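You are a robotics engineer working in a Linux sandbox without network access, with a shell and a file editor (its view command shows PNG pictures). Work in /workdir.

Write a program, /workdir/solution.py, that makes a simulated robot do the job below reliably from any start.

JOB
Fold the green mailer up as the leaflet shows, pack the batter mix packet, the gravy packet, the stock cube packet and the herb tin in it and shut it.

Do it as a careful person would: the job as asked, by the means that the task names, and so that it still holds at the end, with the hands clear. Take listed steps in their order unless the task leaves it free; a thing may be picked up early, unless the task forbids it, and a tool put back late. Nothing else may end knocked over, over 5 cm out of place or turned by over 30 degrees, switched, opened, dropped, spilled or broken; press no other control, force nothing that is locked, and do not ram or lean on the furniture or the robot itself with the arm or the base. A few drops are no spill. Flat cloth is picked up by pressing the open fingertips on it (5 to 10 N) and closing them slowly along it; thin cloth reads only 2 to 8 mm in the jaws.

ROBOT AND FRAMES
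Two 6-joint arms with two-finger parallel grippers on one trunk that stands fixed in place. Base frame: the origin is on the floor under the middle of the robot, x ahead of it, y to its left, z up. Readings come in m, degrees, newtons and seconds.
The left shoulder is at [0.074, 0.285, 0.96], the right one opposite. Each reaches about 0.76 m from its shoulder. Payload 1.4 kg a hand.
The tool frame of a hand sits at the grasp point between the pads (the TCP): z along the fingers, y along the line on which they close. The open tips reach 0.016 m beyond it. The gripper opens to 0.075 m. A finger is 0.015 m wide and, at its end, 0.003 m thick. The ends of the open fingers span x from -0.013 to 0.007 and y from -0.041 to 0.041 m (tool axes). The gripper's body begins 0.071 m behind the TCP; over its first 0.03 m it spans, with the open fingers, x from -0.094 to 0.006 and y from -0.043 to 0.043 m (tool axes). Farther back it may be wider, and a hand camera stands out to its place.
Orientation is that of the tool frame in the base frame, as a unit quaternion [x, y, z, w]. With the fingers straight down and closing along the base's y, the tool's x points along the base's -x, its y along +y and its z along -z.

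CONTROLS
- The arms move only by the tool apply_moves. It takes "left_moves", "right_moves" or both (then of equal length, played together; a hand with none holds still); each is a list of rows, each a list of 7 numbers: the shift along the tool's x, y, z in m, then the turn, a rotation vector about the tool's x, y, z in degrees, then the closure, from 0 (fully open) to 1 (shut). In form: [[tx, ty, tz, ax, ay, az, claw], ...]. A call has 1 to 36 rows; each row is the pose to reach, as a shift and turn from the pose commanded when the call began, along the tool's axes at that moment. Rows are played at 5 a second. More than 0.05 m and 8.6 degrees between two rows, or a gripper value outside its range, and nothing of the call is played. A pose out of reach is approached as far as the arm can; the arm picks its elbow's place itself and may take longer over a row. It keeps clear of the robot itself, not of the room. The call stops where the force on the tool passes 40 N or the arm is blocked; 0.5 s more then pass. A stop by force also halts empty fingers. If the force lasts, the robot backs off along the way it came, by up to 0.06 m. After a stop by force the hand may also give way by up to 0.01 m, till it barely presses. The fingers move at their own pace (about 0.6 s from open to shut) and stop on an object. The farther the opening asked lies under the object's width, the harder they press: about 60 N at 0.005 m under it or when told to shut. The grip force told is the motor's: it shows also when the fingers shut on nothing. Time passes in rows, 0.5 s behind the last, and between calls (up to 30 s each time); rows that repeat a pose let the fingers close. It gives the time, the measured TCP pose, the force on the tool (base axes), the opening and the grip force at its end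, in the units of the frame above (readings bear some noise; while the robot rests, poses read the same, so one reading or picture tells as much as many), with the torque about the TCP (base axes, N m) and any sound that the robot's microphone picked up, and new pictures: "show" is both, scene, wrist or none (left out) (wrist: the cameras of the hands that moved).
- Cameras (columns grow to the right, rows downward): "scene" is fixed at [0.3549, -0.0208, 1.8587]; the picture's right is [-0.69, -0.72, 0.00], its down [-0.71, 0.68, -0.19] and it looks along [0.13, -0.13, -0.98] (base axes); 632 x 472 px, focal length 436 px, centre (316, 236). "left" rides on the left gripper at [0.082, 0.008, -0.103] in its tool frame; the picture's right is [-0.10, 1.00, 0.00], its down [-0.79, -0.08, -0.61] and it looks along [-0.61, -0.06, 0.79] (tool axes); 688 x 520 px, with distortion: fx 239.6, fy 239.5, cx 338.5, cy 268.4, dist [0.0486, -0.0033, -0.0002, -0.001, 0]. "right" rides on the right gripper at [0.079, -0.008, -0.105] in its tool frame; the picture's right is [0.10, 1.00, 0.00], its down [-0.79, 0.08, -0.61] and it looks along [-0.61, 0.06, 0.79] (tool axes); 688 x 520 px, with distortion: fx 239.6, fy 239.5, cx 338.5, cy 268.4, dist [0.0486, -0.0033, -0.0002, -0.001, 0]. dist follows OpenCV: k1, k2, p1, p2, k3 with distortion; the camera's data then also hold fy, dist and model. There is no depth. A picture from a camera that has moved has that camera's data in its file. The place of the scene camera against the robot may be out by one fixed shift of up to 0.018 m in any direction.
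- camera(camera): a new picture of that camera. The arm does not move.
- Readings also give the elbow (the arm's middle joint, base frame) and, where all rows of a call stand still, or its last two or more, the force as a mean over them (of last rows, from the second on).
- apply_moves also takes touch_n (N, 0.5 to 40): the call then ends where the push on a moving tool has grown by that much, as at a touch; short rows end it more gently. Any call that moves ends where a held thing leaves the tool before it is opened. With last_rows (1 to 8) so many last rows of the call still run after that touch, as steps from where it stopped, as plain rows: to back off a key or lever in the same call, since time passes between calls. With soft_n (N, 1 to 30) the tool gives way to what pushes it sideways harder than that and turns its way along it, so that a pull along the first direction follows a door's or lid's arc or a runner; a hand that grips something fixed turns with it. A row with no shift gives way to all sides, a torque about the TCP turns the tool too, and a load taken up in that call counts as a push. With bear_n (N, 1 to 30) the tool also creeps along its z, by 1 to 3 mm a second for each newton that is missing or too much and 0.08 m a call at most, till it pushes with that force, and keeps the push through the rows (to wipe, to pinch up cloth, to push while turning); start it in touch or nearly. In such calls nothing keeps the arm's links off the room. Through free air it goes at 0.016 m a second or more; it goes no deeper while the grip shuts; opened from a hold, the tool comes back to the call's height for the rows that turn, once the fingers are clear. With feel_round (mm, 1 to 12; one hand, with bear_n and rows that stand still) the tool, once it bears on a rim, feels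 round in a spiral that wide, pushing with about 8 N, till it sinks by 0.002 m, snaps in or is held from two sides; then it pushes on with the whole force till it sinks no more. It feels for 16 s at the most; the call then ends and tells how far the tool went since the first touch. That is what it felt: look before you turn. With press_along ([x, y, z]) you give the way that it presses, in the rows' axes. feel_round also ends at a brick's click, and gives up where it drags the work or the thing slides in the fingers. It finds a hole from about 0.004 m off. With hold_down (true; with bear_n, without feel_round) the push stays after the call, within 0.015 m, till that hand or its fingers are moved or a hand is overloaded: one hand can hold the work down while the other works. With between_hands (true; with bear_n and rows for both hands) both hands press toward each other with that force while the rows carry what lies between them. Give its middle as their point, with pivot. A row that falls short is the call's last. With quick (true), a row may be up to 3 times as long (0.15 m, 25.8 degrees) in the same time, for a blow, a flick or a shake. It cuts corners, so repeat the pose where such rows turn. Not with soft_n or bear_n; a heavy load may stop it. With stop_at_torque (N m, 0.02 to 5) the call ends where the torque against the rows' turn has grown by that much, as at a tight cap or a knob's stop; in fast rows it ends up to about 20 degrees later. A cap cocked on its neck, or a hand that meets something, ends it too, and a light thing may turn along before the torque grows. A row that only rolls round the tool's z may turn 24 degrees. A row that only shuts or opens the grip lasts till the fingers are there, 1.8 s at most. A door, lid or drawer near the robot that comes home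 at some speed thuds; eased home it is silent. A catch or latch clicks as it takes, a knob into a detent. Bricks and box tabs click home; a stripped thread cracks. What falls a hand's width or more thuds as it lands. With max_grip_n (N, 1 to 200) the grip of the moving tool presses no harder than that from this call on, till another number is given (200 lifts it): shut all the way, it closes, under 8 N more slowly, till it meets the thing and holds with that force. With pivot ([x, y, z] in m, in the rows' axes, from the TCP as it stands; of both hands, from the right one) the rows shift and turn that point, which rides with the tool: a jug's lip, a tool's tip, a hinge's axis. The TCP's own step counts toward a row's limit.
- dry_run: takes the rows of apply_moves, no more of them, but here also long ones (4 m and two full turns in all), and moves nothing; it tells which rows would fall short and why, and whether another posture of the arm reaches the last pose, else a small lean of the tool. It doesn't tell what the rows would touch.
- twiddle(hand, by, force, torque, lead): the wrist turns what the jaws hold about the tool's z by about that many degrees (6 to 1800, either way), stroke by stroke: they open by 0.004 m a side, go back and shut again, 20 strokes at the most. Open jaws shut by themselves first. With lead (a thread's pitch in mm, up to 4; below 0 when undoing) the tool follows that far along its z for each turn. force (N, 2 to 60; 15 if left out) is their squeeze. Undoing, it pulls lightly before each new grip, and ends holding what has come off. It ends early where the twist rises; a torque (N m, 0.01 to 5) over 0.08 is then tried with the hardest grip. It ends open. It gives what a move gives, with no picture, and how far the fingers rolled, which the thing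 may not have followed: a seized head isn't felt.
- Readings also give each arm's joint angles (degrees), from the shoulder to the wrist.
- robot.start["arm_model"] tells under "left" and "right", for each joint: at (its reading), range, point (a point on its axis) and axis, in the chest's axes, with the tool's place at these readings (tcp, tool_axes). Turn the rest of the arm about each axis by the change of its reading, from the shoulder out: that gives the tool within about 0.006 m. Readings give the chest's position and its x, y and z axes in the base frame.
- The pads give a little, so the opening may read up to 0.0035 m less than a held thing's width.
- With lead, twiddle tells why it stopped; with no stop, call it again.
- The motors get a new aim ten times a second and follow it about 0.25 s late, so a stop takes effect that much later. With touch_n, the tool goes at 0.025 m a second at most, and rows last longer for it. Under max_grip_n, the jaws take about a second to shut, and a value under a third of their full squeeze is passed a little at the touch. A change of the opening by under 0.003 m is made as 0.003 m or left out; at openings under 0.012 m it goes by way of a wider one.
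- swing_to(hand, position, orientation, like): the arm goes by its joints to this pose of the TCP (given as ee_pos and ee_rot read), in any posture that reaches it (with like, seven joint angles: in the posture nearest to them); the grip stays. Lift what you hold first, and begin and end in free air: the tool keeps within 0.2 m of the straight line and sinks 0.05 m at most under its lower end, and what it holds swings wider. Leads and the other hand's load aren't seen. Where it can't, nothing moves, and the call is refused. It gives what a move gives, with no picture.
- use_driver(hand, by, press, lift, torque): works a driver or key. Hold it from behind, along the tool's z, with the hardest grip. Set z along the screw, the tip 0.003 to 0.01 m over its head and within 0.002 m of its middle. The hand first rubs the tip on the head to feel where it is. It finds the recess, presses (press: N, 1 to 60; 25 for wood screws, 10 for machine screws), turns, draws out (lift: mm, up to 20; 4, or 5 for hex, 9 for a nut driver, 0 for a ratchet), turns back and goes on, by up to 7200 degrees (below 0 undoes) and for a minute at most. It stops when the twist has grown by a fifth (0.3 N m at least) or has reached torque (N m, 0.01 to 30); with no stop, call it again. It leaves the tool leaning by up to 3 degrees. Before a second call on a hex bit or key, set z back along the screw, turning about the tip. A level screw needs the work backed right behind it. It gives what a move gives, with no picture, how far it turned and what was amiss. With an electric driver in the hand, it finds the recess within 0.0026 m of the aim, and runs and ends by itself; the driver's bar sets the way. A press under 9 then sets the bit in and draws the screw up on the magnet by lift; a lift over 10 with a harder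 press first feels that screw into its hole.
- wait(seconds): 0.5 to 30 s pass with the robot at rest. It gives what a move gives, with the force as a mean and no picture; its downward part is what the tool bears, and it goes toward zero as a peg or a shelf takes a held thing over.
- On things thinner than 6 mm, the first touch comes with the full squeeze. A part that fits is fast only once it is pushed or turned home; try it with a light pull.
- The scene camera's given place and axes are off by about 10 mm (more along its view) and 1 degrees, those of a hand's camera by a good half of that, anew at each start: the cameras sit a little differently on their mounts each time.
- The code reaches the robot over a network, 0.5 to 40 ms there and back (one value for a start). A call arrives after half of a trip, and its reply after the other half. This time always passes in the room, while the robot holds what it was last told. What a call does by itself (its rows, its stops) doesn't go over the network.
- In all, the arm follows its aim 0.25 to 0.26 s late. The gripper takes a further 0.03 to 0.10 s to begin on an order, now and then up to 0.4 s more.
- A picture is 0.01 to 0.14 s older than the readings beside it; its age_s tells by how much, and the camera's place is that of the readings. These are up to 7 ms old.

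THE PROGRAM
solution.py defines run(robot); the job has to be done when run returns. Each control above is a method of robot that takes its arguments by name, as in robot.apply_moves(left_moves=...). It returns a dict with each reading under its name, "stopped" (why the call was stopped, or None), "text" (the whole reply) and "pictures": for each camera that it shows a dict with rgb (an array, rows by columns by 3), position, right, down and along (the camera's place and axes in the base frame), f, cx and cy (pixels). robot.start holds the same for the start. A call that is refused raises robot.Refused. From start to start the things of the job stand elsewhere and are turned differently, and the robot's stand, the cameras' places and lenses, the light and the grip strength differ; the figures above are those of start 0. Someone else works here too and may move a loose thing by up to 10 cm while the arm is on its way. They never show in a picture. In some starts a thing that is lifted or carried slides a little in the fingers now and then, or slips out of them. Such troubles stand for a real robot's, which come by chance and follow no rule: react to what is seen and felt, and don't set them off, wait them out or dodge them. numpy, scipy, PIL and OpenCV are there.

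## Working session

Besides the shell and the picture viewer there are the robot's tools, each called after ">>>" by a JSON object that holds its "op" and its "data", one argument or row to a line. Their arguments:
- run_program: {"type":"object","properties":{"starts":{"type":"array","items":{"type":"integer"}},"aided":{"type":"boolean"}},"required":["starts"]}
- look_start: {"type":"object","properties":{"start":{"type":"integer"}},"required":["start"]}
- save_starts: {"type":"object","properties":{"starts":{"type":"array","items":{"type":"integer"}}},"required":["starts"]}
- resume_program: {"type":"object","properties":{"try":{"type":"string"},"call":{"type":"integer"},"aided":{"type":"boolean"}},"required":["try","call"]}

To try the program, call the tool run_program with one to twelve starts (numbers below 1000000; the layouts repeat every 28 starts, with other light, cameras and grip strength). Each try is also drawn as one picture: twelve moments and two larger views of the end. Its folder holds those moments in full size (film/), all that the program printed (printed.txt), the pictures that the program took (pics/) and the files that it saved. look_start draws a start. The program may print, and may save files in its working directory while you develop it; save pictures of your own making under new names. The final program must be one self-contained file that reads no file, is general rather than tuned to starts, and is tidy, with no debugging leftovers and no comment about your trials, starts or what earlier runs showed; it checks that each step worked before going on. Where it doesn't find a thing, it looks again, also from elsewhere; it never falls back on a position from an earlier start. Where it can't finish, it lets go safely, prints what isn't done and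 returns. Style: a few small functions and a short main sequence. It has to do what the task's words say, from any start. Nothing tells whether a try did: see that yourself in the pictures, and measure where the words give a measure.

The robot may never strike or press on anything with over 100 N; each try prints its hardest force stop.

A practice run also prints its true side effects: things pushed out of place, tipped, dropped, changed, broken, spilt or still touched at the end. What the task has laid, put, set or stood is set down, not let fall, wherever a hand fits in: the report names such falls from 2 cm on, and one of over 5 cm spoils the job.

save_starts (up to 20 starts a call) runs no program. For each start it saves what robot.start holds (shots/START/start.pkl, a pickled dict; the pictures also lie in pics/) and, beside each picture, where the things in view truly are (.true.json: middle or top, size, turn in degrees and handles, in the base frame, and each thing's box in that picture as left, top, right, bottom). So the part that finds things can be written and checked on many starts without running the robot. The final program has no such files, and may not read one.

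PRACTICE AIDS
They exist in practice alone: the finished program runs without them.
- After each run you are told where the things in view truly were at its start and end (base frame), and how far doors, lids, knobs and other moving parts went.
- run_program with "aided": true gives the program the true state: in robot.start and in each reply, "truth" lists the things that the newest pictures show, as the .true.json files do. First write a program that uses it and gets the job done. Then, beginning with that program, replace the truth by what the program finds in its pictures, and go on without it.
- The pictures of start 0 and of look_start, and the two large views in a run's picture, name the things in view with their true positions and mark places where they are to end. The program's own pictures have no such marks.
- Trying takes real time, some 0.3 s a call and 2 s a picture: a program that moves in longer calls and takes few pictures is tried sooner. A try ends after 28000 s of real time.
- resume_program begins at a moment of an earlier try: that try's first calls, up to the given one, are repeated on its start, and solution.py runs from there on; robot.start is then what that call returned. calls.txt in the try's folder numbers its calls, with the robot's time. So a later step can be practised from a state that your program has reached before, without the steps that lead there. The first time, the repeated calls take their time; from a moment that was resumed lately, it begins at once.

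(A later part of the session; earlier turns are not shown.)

```bash
cd /workdir; cat src/e_fold.py
```

```text
# ---------------------------------------------------------------- finding and placing the mailer

SQUARE_ON = -90.0
BEST_SPOT = vec(385, 180, TABLE)
SURVEY = (
    {'left': ((340, 370, 130), (-90, -90, 15)), 'right': ((350, -60, 130), (90, 90, 15))},
    {'left': ((330, 300, 150), (0, 0, 20)), 'right': ((330, -10, 140), (20, 60, 30))},
    {'left': ((390, 280, 120), (80, -90, 40)), 'right': ((390, 20, 120), (-40, 80, 42))},
)


def repeat(rig, done, action, *arguments, tries=3):
    """Do something, with more effort each time, till new pictures show that it is done. Tells whether they do.

    A hand that the action leaves pressing goes on holding the mailer.
    """
    for effort in range(tries):
        if done():
            return True
        try:
            action(rig, *arguments, effort)
        except Stopped as stop:
            print(f'Stopped in {action.__name__}: {stop}')
            let_go(rig)
        look_it_over(rig)
    return done()


def until(rig, done, action, *arguments):
    """Repeat something that the job can't go on without."""
    if not repeat(rig, done, action, *arguments, tries=5):
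        raise Unfinished(action.__name__.replace('_', ' ') + " didn't work")


def look_it_over(rig):
    """Look at the mailer and, if it doesn't show as expected, again from higher up and with its walls in doubt."""
    for rise in (0, 50, 100):
        try:
            for arm in rig.arms.values():
                if not arm.is_pressing():
                    arm.stand_back(rise)
            return rig.look()
        except Stopped:
            let_go(rig)
            rig.unsure += ['back', 'front']
    raise Unfinished("the mailer isn't to be seen")


def let_go(rig):
    for arm in rig.arms.values():
        if arm.is_pressing() or arm.crowding([arm.aim()]) > 200:
            arm.withdraw(min(arm.opening() + 27, FULL_GAP) * (arm.opening() > 1), 20 * UP - 70 * arm.aim().rot[:, 2])


def survey(rig):
    """Find the mailer, and look at it from several sides to learn the arms' errors."""
    rig.tracker.assume('place', [*BEST_SPOT[:2], SQUARE_ON], vec(20, 20, 5))
    rig.tracker.locate([View('scene', rig.reply['pictures']['scene'], rig.reply)], 260, 180)
    views = []
    for poses in SURVEY:
        for hand, (place, leaning) in poses.items():
            rig.arms[hand].travel(rig.local(Aim(vec(*place), lean(*leaning), 0)))
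        views += rig.look()
    rig.spot = free_spot(rig.tracker, views)


def free_spot(tracker, views):
    """A place for the flat mailer in good reach of both arms and clear of what isn't bare table."""
    grid = np.array([(x, y, TABLE) for x in range(310, 740, 8) for y in range(-110, 420, 8)])
    votes = np.zeros(len(grid))
    for view in views:
        lens = tracker.lens(view)[0]
        seen = view.shows(lens, tracker.balls(view), grid) & (tracker.shape().distance(grid) > 10)
        columns, rows = np.int32(view.pixels(lens, grid[seen])).T
        warmth = np.log(view.rgb[rows, columns] + 10.0) @ vec(1, 0, -1)
        if seen.any():
            votes[seen] += np.where(warmth < np.percentile(warmth, 65) - 0.22, 1, -1)
    taken = grid[votes > 0]
    spots = [BEST_SPOT + vec(x, y, 0) for x in range(-18, 1, 6) for y in range(0, 81, 8)]
    return min(spots, key=lambda spot: np.sum(Shape({}, spot, SQUARE_ON).distance(taken) < 28)
               + np.linalg.norm(spot - BEST_SPOT) / 6)


def lies_at(rig, spot):
    origin, yaw = rig.tracker.frame()
    return np.linalg.norm(origin - spot) < 16 and cos(yaw - SQUARE_ON) > cos(5)


def toward(rig, spot, share):
    """The shift and turn that take the mailer a share of the way to a spot."""
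    yaw = rig.tracker.frame()[1]
    return share * rig.from_base(spot), rz(share * atan(sin(SQUARE_ON - yaw), cos(SQUARE_ON - yaw)))


def reaching(arm, place):
    """Shut fingers at a place: their camera turned off the trunk near the shoulder, and leaning out farther from it."""
    distance, bearing = arm.from_shoulder(place)
    roll = bearing + arm.side * np.interp(distance, [380, 480], [35, 0])
    return Aim(place, lean(roll, bearing, np.interp(distance, [420, 620], [0, 42])), 0)


def touch_down(rig, aims):
    """Lower the fingertips onto the table. Gives the heights at which the arms feel it, allowing for their give."""
    rig.move({arm: [shifted(aim, 16 * UP)] for arm, aim in aims.items()}, step=18, track=3, hold=3)
    rig.move({arm: [aim, Aim(force=-6 * UP)] for arm, aim in aims.items()}, step=5, force_step=3, hold=2, keep=True)
    return {arm: 1.4 * arm.felt_place()[2] + 1 for arm in aims}


NOTCHES = vec(((-171, 69), (171, -69)), ((-171, -69), (171, 69)), ((-100, 261), (171, -69)), ((-171, -69), (100, 261)))


def slide_blank(rig, effort):
    """Catch the flat blank between two fingertips in opposite notches, and slide it to its spot."""
    def at(arm, notch, clear, height, share=0):
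        shift, rot = toward(rig, rig.spot, share)
        return reaching(arm, shift + rot @ vec(*notch + clear * np.sign(notch), height))

    def lead(share, **options):
        rot = toward(rig, rig.spot, share)[1]
        rig.move({arm: [shifted(at(arm, notch, 0, table[arm], share), ahead[arm])._replace(
            force=rot @ vec(*-1.5 * np.sign(notch), -2.5))] for arm, notch in notches.items()}, **options)

    notches = min((dict(zip(rig.arms.values(), pair)) for pair in NOTCHES), key=lambda notches: sum(
        arm.crowding([at(arm, notch, 15, 50, share) for share in (0, 0.5, 1)], False) for arm, notch in notches.items()))
    for arm, notch in notches.items():
        arm.travel(at(arm, notch, 14, 80))
    rig.look()
    table = touch_down(rig, {arm: at(arm, notch, 14, 0) for arm, notch in notches.items()})
    ahead = dict.fromkeys(notches, vec(0, 0, 0))
    lead(0, step=5)
    way = max(np.linalg.norm(at(arm, notch, 0, 0, 1).place[:2] - notch) for arm, notch in notches.items())
    for share in np.minimum(np.arange(20, way + 70, 20) / way, 1):
        lead(share, step=7, hold=0)
        for arm in notches:
            ahead[arm] = np.clip(0.4 * ahead[arm] + 0.5 * (arm.aim().place - arm.felt_place()) * LEVEL, -20, 20)
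    rig.move({arm: [at(arm, notch, 4, 12, 1)._replace(force=NO_FORCE), at(arm, notch, 10, 60, 1)]
              for arm, notch in notches.items()}, step=16, force_step=1.5, hold=0)
    rig.tracker.assume('place', [*rig.spot[:2], SQUARE_ON], vec(10, 10, 3))


def carry_mailer(rig, spot, effort):
    def carrying(held):
        return [Aim(shift + rot @ held.place + 2 * UP, rot @ held.rot, 0, NO_FORCE)
                for shift, rot in (toward(rig, spot, share) for share in (0, 0.5, 1))]

    arm = min(rig.arms.values(), key=lambda arm: arm.crowding(carrying(on_front(arm, 40, 90)), False) // 300)
    arm.other.stand_back()
    grip_front(arm, 40, 3)
    arm.move(*carrying(arm.aim()), step=10, turn_step=3, track=2, most=7 + effort, hold=3)
    rig.tracker.assume('place', [*spot[:2], SQUARE_ON], vec(10, 10, 3))
    arm.withdraw(gap=30)


def bring_to(rig, spot):
    repeat(rig, lambda: lies_at(rig, spot), carry_mailer, spot)


# ---------------------------------------------------------------- holding the mailer

def bear_down(arm, aim, force):
    """Lower the fingertips onto the card and keep pressing."""
    arm.move(Aim(aim.place + 10 * UP), step=15, track=3)
    arm.move(aim, Aim(force=-3 * UP), step=4, track=2, most=1.5)
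    arm.move(Aim(force=-force * UP), force_step=4, hold=2, keep=True)


def press_on(arm, aim, force):
    arm.lead_with()
    arm.approach(shifted(aim, 40 * (UP - aim.rot[:, 2])))
    bear_down(arm, aim, force)


def on_front(arm, x, angle):
    inward = 90 + 90 * arm.side
    return Aim(Shape({'front': angle}).point('front', arm.side * x, -106.5), rx(90 - angle) @ lean(inward, inward, 31))


def grip_front(arm, x, force):
    """Take the front wall by its top, hold it upright and press it down."""
    arm.lead_with()
    arm.approach(shifted(on_front(arm, x, arm.rig.angle('front')), 75 * UP)._replace(gap=38))
    arm.move(on_front(arm, x, arm.rig.angle('front')), step=15, track=3)
    arm.grip(0, 50)
    arm.move(on_front(arm, x, 89)._replace(force=-force * UP), force_step=3)


def hold_floor(rig, place, rot, gap=0):
    if not rig.right.is_pressing():
        press_on(rig.right, Aim(vec(*place, CARD), rot, gap), 19)


def tip_up(arm, pivot, angle):
    """Lift the gripped front wall, so that the mailer tips about a line across it. Gives the aim that sets it down."""
    held, line = arm.aim(), vec(0, pivot, 0)
    arm.move(Aim(force=NO_FORCE), Aim(line + rx(-angle) @ (held.place - line), rx(-angle) @ held.rot),
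             step=12, force_step=5, track=4, hold=2)
    return held


# ---------------------------------------------------------------- the front and back walls

def expect_wall(rig, wall):
    """Folding a wall far over bends its ears back."""
    rig.expect(wall, 89)
    for hand in SIDE:
        rig.expect(f'{hand} {wall} ear', -28)


def pinch_up_wing(rig, effort):
    """Stand one finger behind the flat left wing's crease, and prise its edge up with the other."""
    def tipped(angle):
        return turn([0, angle, 0]) @ lean(90, 90, 20)

    arm, press, squeeze = rig.left, 16 + 2.5 * effort, 11 + 1.7 * effort
    arm.lead_with(FULL_GAP / 2)
    arm.approach(Aim(vec(-161, 208, 60), tipped(-2), FULL_GAP))
    touch_down(rig, {arm: Aim(vec(-161, 208, 0))})
    arm.lead_with(-20)
    arm.move(Aim(force=-press * UP), force_step=4)
    arm.grip(0, squeeze)
    arm.lead_with(-arm.opening() / 2)
    arm.move(Aim(force=vec(0.35 * squeeze, 0, -press)), Aim(rot=tipped(48)), turn_step=2.5)
    rig.expect('left wing', 20)
    arm.grip(FULL_GAP, rows=3)
    start = arm.aim().place
    arm.move(Aim(force=NO_FORCE), Aim(start + vec(-10, 0, 30), tipped(22)), Aim(start + 70 * UP, tipped(0)),
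             force_step=5, hold=0)


def hold_floor_for_back(rig):
    hold_floor(rig, (40, -13), lean(130, 130, 32), 46)


def lift_lid(rig, effort):
    """Slip a finger under the lifted wing and swing the lid up once, so that it stays off the table."""
    def at(angle):
        bearing = np.interp(angle, [10, 50], [40, 15])
        return Aim(vec(-105, 66.5 + 145 * cos(angle), 3 + 145 * sin(angle)), lean(90 + bearing, bearing, 64))

    until(rig, lambda: rig.angle('left wing') > 14, pinch_up_wing)
    arm, rot = rig.left, at(0).rot
    hold_floor_for_back(rig)
    arm.lead_with(-np.sign(rot[2, 1]) * FULL_GAP / 2)
    arm.approach(Aim(vec(-165, 170, 70), rot, FULL_GAP))
    arm.move(Aim(vec(-165, 170, 22)))
    arm.move(Aim(vec(-160, 175, 4)), step=5, track=2, most=2)
    arm.move(Aim(vec(-108, 212, 4)), step=8, track=3, most=2)
    rig.expect('back', 25)
    arm.move(*map(at, range(6, 79 + 6 * effort, 6)), step=16, track=3)
    rig.wait(3)
    arm.move(at(60), at(45), at(28), Aim(at(28).place + vec(-80, -20, 0)), hold=0)


def lift_front_edge(rig, effort):
    """Rock the blank onto its raised lid, prop the front edge up with a finger, and press the floor down again."""
    def at(angle, force):
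        edge = vec(-30, -66.5 - 65 * cos(angle), 65 * sin(angle))
        rot = lean(0, 90, np.interp(angle, [25, 70], [30, 10]))
        return Aim(edge + np.interp(angle, [25, 70], [27, 14]) * rot[:, 2], rot, FULL_GAP, vec(0, force, 0))

    until(rig, lambda: rig.angle('back') > 26, lift_lid)
    let_go(rig)
    rig.right.stand_back()
    arm, on_floor = rig.left, Aim(vec(45, -10, CARD), lean(90, 180, 42), 0)
    arm.lead_with(-FULL_GAP / 2)
    arm.approach(Aim(vec(-30, -140, 110), lean(0, 90, 15), FULL_GAP))
    press_on(rig.right, Aim(vec(80, 115, CARD), lean(60, 135, 42), 0), 3)
    rig.right.withdraw()
    arm.move(Aim(vec(-30, -120, 55), at(25, 0).rot), at(25, 0), step=12, track=3)
    rig.right.move(shifted(on_floor, 70 * UP))
    rig.expect('front', 35)
    bear_down(rig.right, on_floor, 19)
    arm.move(*(at(angle, 5) for angle in np.linspace(25, 72 + 4 * effort, 5)), step=8, track=3, hold=3)
    arm.move(at(45, 0), Aim(at(45, 0).place + vec(0, -20, 60)), step=15, hold=0)
    rig.right.withdraw()


def raise_front(rig, effort):
    """Get a finger under the lifted edge and push the wall far past upright, as it springs back."""
    def at(angle, clear=0.0):
        rot = lean(0, 45, np.interp(angle, [45, 135], [6, 25]))
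        if angle > 85:
            return Aim(vec(-30, -66.5 - 54 * cos(angle - 2), 1.5 + 54 * sin(angle - 2)), rot, FULL_GAP, NO_FORCE)
        edge = vec(-30, -67.5 - clear - 65 * cos(angle), 1.5 + 65 * sin(angle))
        return Aim(edge + 12 * rot[:, 2], rot, FULL_GAP, NO_FORCE)

    def pushing(angle):
        way = angle + np.interp(angle, [15, 70], [45, 0])
        return at(angle)._replace(force=np.interp(angle, [30, 60, 100, 150], [8, 4, 3, 6]) * vec(0, sin(way), cos(way)))

    until(rig, lambda: rig.angle('front') > 16, lift_front_edge)
    arm = rig.left
    hold_floor(rig, (22, 33), lean(105, 178, 42))
    arm.lead_with(-FULL_GAP / 2)
    arm.approach(shifted(at(rig.angle('front'), 10), 55 * UP))
    start = min(rig.angle('front'), 85)
    arm.move(at(start, 10), step=12, track=3)
    arm.move(at(start)._replace(force=vec(0, 6, 0)), step=5)
    expect_wall(rig, 'front')
    arm.move(*map(pushing, np.linspace(start + 5, 151 + 2 * effort, 16)), step=10, track=2, most=5, hold=3)
    rig.wait(3)
    arm.move(*map(at, (130, 100, 85, 70)), Aim(at(70, 5).place + 50 * UP), step=15, force_step=4, hold=0)
    rig.right.withdraw()


def raise_back(rig, effort):
    """Reach under the lid and push it over toward the front wall, then press the back wall itself down."""
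    def at(angle, x=-78, lever=120, press=0):
        bearing = np.interp(angle, [20, 60, 120], [25, 10, 0])
        return Aim(vec(x, 66.5 + lever * cos(angle), 3 + lever * sin(angle)),
                   lean(90 + bearing, bearing, np.interp(angle, [90, 130, 145], [58, 48, 28])), 0,
                   press * vec(0, 0.1, -1))

    def swing(start, end, **options):
        arm.move(*(at(angle, lever=np.interp(angle, [20, 65, 134], [120, 145, 105]))
                   for angle in np.linspace(start, end, 9)[1:]), **options)

    bring_to(rig, rig.spot)
    until(rig, lambda: rig.angle('back') > 16, lift_lid)
    arm, start = rig.left, max(rig.angle('back') - 17, 8)
    hold_floor_for_back(rig)
    arm.approach(shifted(at(start, -180), 35 * UP))
    arm.move(at(start, -175), at(start), step=8, track=3)
    rig.expect('back', 60)
    swing(start, 103, step=18, track=3, hold=12)
    swing(103, 45)
    rig.right.withdraw()
    hold_floor(rig, (160, -25), lean(100, 180, 34))
    swing(45, 134, step=18, track=3)
    expect_wall(rig, 'back')
    arm.move(at(137, -55, 82, 3), at(140, -35, 56, 6), at(151 + 2 * effort, -35, 54, 11),
             step=8, turn_step=6, track=2, most=5, hold=3)
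    rig.wait(3)
    arm.move(at(130, -45, 60), at(100, -60, 80), at(75, -78, 100), Aim(at(72, -190).place + 20 * UP, lean(115, 25, 50)),
             force_step=4, hold=0)
    rig.right.withdraw()


# ---------------------------------------------------------------- ears and wings

FLAPS = {   # where a finger pushes each flap, how far, and how the tool leans at first and at last
    'left front ear': ((-149, -90.5), 154, lean(170, 0, 10), lean(170, 0, 10)),
    'right front ear': ((149, -90.5), 154, lean(180, 180, 30), lean(180, 180, 30)),
    'left back ear': ((-149, 88), 154, lean(110, 15, 42), lean(160, 90, 40)),
    'right back ear': ((149, 88), 163, lean(90, 180, 42), lean(48, 115, 39)),
    'left wing': ((-136, 195), 157, lean(110, 15, 38), lean(140, 80, 42)),
    'right wing': ((136, 195), 162, lean(90, 180, 42), lean(55, 115, 42)),
}
EARS, FOLDED_IN = ('back ear', 'front ear'), 83


def fold_flap(arm, name, effort):
    """Push a flap round its crease, far enough to spring back to a right angle."""
    rig, (spot, farthest, first_lean, last_lean) = arm.rig, FLAPS[name]

    def at(angle, clear=5):
        giving = {'lid': np.interp(angle, [0, 25, 90, 155], [0, 6, 0, -18])} if 'wing' in name else {}
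        shape = rig.shape({name: angle, **giving})
        place, crease = shape.point(name, *spot, -clear), shape.hinges[CREASES.index(name)][1]
        return Aim(place + crease * max(24 - place[2], 0) / crease[2],
                   blend(first_lean, last_lean, np.clip((angle - 25) / 115, 0, 1)), 0)

    start = rig.angle(name)
    behind = shifted(at(start), -34 * rig.shape({name: max(start - 8, 0)}).inward(name) * LEVEL)
    arm.approach(shifted(behind, -70 * first_lean[:, 2]))
    arm.move(behind, step=20, track=2, hold=0)
    rig.expect(name, 90)
    arm.move(*map(at, np.linspace(start - 4, farthest + 3 * effort, 12)), step=13, turn_step=8, track=2, hold=2)
    rig.wait(3)
    arm.move(*map(at, range(133, 84, -16)), step=20, turn_step=8, hold=0)
    arm.move(shifted(arm.aim(), 25 * UP - 55 * arm.aim().rot[:, 2]), hold=0)


def fold_flaps(rig, arm, names, effort):
    let_go(rig)
    grip_front(arm.other, 80 if arm.side > 0 else 72, 9)
    arm.other.hold_fast()
    rig.unsure += {arm.other.hand + ' front ear'} - rig.tracker.locked
    for name in names:
        if rig.angle(name) < FOLDED_IN:
            fold_flap(arm, name, effort)
    arm.other.withdraw(gap=30)


def fold_in(rig, arm, flaps):
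    names = [f'{arm.hand} {flap}' for flap in flaps]
    until(rig, lambda: min(map(rig.angle, names)) >= FOLDED_IN, fold_flaps, arm, names)


def fold_on_both_sides(rig, flaps):
    for arm in (rig.right, rig.left):
        bring_to(rig, rig.spot)
        fold_in(rig, arm, flaps)


# ---------------------------------------------------------------- the side walls

WALL_LEAN = 24


def wing_is_clear(arm):
    return arm.rig.shape().point(arm.hand + ' wing', arm.side * 140, 167)[1] > 66


def flatten_wing(rig, arm, effort):
    """Bend a wing back out of the side wall's way."""
    rot = {'left': lean(160, 75, 40), 'right': lean(48, 115, 40)}[arm.hand]
    hold_for_side(arm)
    arm.approach(Aim(arm.mirrored(150, 0, 165), rot, 0))
    rig.expect(arm.hand + ' wing', 0)
    arm.move(Aim(arm.mirrored(138, 30, 148)), Aim(arm.mirrored(138, 100 + 7 * effort, 148)), step=12, track=3)
    rig.wait(2)
    arm.move(Aim(arm.mirrored(140, 40, 150)), Aim(arm.mirrored(170, 0, 165)), hold=0)


def set_back(rig, arm, effort):
    """Push the lid by its wing till the back wall is just short of upright: its ears lie down, its wing keeps clear."""
    def at(angle, clear):
        place = rig.shape({'back': angle}).point(arm.hand + ' wing', arm.side * 121, 194, 2 - way * (14.5 + clear))
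        return Aim(place, lean(90, 90 + 80 * arm.side, 42), 0)

    start, way = rig.angle('back'), 1 if wing_is_clear(arm) else -1
    hold_for_side(arm)
    arm.approach(shifted(at(start, 13), arm.mirrored(70, -10, 25)))
    arm.move(at(start, 13), step=15, track=3)
    rig.expect('back', 86)
    arm.move(at(86 + way * (1 + 2 * effort), 0), step=8, track=2, hold=3)
    arm.move(at(86, 10), shifted(at(86, 10), arm.mirrored(80, 0, 15)), hold=0)


def hold_for_side(arm):
    if not arm.other.is_pressing():
        grip_front(arm.other, 45, 14)
    arm.other.hold_fast()


SIDE_ROLLING = (   # the angles of the outer wall, top and inner wall; the jaws' tilt and gap; the force
    (30, 10, 8, 42, 0, 2), (45, 12, 9, 33, 0, 2), (60, 14, 9, 27, 15, 2.5), (75, 15, 10, 24, 30, 2.5),
    (90, 18, 10, 25, 42, 4), (90, 35, 10, 24, 54, 5), (90, 52, 10, 24, 59, 4), (90, 70, 10, 20, 64, 4),
    (90, 86, 10, 18, 66, 4), (90, 100, 10, 15, 66, 4), (90, 100, 25, 12, 63, 3), (90, 96, 42, 8, 58, 3),
    (90, 92, 60, 4, 46, 3))
SIDE_ROLLING_AGAIN = ((70, 65, 55, 33, 68, 2), (90, 85, 55, 16, 62, 3), (90, 100, 58, 8, 55, 3), (90, 92, 62, 4, 46, 3))


def pushing_side(arm, outer, top, inner, tilt, gap=0, force=0):
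    """The jaws across a side wall, one finger pushing on its inner wall, the hand leaning clear of the lid."""
    shape, panel = Shape(side_folded(arm.hand, outer, top, inner)), arm.hand + ' inner'
    rot = rx(np.interp(outer, [30, 75], [0, WALL_LEAN])) @ lean(90, 90 + 90 * arm.side, tilt)
    place = shape.point(panel, arm.side * 222, np.interp(outer, [30, 75], [-35, -12]), -2)
    return Aim(place - arm.side * gap / 2 * rot[:, 1], rot, gap, force * shape.inward(panel))


def expect_side(arm, *angles):
    for crease, angle in side_folded(arm.hand, *angles).items():
        arm.rig.tracker.assume(crease, angle, 4)
    arm.rig.unsure.append(arm.hand + ' outer')


def crease_side(rig, arm, effort):
    """Tip the mailer to get a finger under its flat side, and raise that part of the way."""
    under = pushing_side(arm, 4.5, 0, 0, 50)
    fold_in(rig, arm, EARS)
    hold_for_side(arm)
    arm.approach(shifted(under, arm.mirrored(45, 0, 55)))
    arm.move(shifted(under, arm.mirrored(40, 0, 2)), step=15, track=3)
    held = tip_up(arm.other, 66.5, 19 + 2 * effort)
    arm.move(shifted(under, arm.mirrored(-4 * effort, 0, 0)), step=10, track=3, most=2)
    expect_side(arm, 38, 1, 1)
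    rig.move({arm: [pushing_side(arm, 10, 4, 3, 50, 0, 2)], arm.other: [Aim(*held[:2]), held]}, step=8, force_step=4)
    arm.move(*(pushing_side(arm, *row) for row in SIDE_ROLLING[:4]), step=10, turn_step=8, track=3, hold=4)
    arm.move(pushing_side(arm, 45, 0, 0, 35), Aim(arm.mirrored(250, -30, 85)), Aim(arm.mirrored(250, -30, 130)),
             step=20, turn_step=8, force_step=4, hold=0)


def roll_side(rig, arm):
    """Push the side up by its inner wall and, if nothing is in its way, bend that over the ears between the jaws."""
    outer, top, inner = map(rig.angle, side_folded(arm.hand, 0, 0, 0))
    if top + inner < 40:
        rows, away = [(np.clip(outer - 14, 4.5, 28), 0, 0, 44), *SIDE_ROLLING], arm.mirrored(40, 0, 5)
    else:
        rows, away = [(outer - 5, top, inner, 45, FULL_GAP), *SIDE_ROLLING_AGAIN], arm.mirrored(30, 0, 30)
    path, rising = [pushing_side(arm, *row) for row in rows], sum(row[0] < 80 for row in rows)
    arm.approach(shifted(path[0], away + arm.mirrored(15, 0, 50)))
    arm.move(shifted(path[0], away), grip=15, hold=0)
    arm.move(*path[:rising], step=10, turn_step=8, track=2, hold=0)
    if np.linalg.norm(arm.felt_place() - arm.aim().place) > 16:
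        arm.move(*path[rising - 2::-1], shifted(path[0], away), hold=0)
        return False
    expect_side(arm, 50, 55, 50)
    arm.move(*path[rising:], step=10, turn_step=8, track=2, hold=0)
    return True


def astride_wall(arm, height, tilt, gap):
    return Aim(arm.mirrored(103, -10, height), rx(WALL_LEAN) @ lean(90, 90 + 90 * arm.side, tilt), gap, NO_FORCE)


def squeeze_side(arm):
    """Squeeze the doubled wall, rocking the jaws to ease its tabs over the floor. Tells whether it stays closed."""
    arm.move(astride_wall(arm, 28, -4, 32), step=4)
    for squeeze in (25, 25, 35, 45) if arm.felt_place()[2] < 48 else ():
        arm.grip(0, squeeze, rows=4)
        arm.move(astride_wall(arm, 30, 11, 0), astride_wall(arm, 30, -8, 0), turn_step=2.5, hold=2)
        arm.grip(arm.opening() + 7, rows=3)
        arm.move(astride_wall(arm, 36, -1, arm.gap), step=10, track=2)
        arm.grip(0, 8)
        if arm.opening() < 11.5:
            return arm.opening() > 6.5
    return False


def press_side_home(rig, arm):
    top = Aim(arm.mirrored(102, -5, 70), lean(180, 90 + 90 * arm.side, 20), 38)
    press_on(arm, top, 16)
    arm.withdraw()


def fold_side(rig, arm, effort):
    rig.listening_to = arm.hand
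    if rig.angle(arm.hand + ' outer') > 82:
        return press_side_home(rig, arm)
    until(rig, lambda: rig.angle(arm.hand + ' wing') < 7, flatten_wing, arm)
    until(rig, lambda: rig.shape().point(arm.hand + ' inner', arm.side * 243, 0)[2] > 45, crease_side, arm)
    until(rig, lambda: rig.angle('back') > 83 and wing_is_clear(arm), set_back, arm)
    hold_for_side(arm)
    if roll_side(rig, arm) and squeeze_side(arm):
        expect_side(arm, 90, 81, 98)
        if rig.clicks[arm.hand] < 2:
            arm.move(astride_wall(arm, 16, -5, 0), astride_wall(arm, 30, -1, 0), step=2)
        arm.withdraw(gap=38)
    else:
        arm.withdraw(FULL_GAP, arm.mirrored(50, 0, 75))


def side_is_home(rig, hand):
    return rig.angle(hand + ' outer') > 82 and rig.clicks[hand] >= 2


def fold_side_walls(rig):
    for arm in (rig.right, rig.left):
        bring_to(rig, rig.spot)
        until(rig, lambda: side_is_home(rig, arm.hand), fold_side, arm)
        rig.tracker.lock({**side_folded(arm.hand, 90, 81, 98), arm.hand + ' front ear': 90, arm.hand + ' back ear': 90})
        let_go(rig)
        look_it_over(rig)


# ---------------------------------------------------------------- the tuck flap and the lid

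OVER_LID = lean(180, 0, 15)
WATCHING_LID = Aim(vec(230, -62, 150), lean(210, 210, 30), 0)


def hold_right_wall(rig):
    """Press on the right wall's narrow top, and feel whether the fingertips stay on it."""
    arm = rig.right
    for x in (101.5, 97.5, 105.5, 93.5):
        press_on(arm, Aim(vec(x, 25, 68), lean(90, 175, 38), 0), 8)
        if arm.felt_place()[2] > 58:
            arm.move(Aim(force=-18 * UP), force_step=4, hold=2, keep=True)
            if arm.felt_place()[2] > 50:
                return
        arm.withdraw()
    raise Stopped('the fingertips slip off the right wall')


def crease_tuck(rig, effort):
    """Take the tuck flap by its faces and twist it forward."""
    def at(angle, gap=0, press=4):
        lid = np.interp(angle, [40, 80], [0, -6])
        shape = Shape({'back': 90, 'lid': lid, 'tuck': angle - lid})
        return Aim(shape.point('tuck', 10, 274.7), rx(angle) @ OVER_LID, gap, -press * UP)

    arm = rig.left
    hold_right_wall(rig)
    astride = at(8, 52, 0)
    arm.approach(shifted(astride, vec(-140, 0, 45)))
    arm.move(Aim(astride.place + vec(-70, 0, 15)), astride, step=16, track=3)
    arm.grip(0, 40)
    rig.expect('tuck', 46)
    arm.move(*map(at, np.linspace(18, 80 + 3 * effort, 6)), step=12, turn_step=6, track=3, hold=3)
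    rig.wait(2)
    arm.move(at(55, 0, 0), turn_step=8, force_step=4)
    arm.withdraw(30, -65 * arm.aim().rot[:, 2])
    rig.right.withdraw()


def swing_lid_shut(rig, effort):
    """Fold the tuck flap under with one finger, carry the lid down with both in the jaws, and press it home."""
    def folding(angle, force=0.0, clear=3):
        shape = Shape({'back': 90, 'lid': np.interp(angle, [50, 85, 140], [resting, lid + 3, lid]), 'tuck': angle})
        place = shape.point('tuck', 25, np.interp(angle, [50, 90], [292, 298.7]), -clear) + rx(slant) @ vec(0, 32, 0)
        return Aim(place, rx(slant) @ OVER_LID, 64, force * (shape.inward('tuck') - UP / 3))

    def carrying(angle, tilt, gap, force, inward=0):
        shape = Shape({'back': 90.5, 'lid': angle})
        return Aim(shape.point('lid', 25, 224.7, -2) - rx(tilt) @ vec(0, gap / 2, 0), rx(tilt) @ OVER_LID, gap,
                   force * shape.inward('lid') - inward * rx(angle) @ UP)

    until(rig, lambda: rig.angle('tuck') > 35, crease_tuck)
    arm, start, resting = rig.left, rig.angle('tuck'), rig.angle('back') + rig.angle('lid') - 90
    if resting > 66 and resting + start > 165:
        press_on(arm, Aim(rig.shape().point('lid', 0, 245, -2), OVER_LID, 0), 18)
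        return arm.withdraw()
    lid = np.clip(resting - 8, 0, 45)
    slant = max(5, lid - 12)
    hold_right_wall(rig)
    arm.approach(shifted(folding(start, 0, 22), 15 * UP))
    arm.move(folding(start, 0, 22), folding(start), step=10, track=3)
    rig.expect('lid', 35)
    rig.expect('tuck', 85)
    arm.move(*(folding(angle, np.interp(angle, [55, 90], [0, 5])) for angle in np.linspace(start + 20, 140, 6)),
             step=8, track=2)
    arm.move(carrying(lid + 2, slant, 38, 2, 5), step=4, hold=0, grip=40)
    arm.move(*(carrying(angle, max(slant, angle - 28), 38, 3.5, 3) for angle in np.linspace(lid + 10, 62, 7)),
             step=12, hold=0)
    arm.move(carrying(74, 40, 38, 4, 2), carrying(78, 20, 40, 4), carrying(81, 0, 44, 4), carrying(83, -8, 60, 4),
             step=4, hold=0)
    arm.move(carrying(88, -4, 75, 6), carrying(90, 0, 75, 12), step=5, force_step=3, hold=3)
    if arm.felt_place()[2] < 72:
        rig.tracker.assume('lid', 90, 1)
    arm.withdraw(shift=140 * UP)
    rig.right.withdraw()


def shut_lid(rig):
    rig.right.post = WATCHING_LID
    until(rig, lambda: rig.angle('back') + rig.angle('lid') > 170, swing_lid_shut)
```

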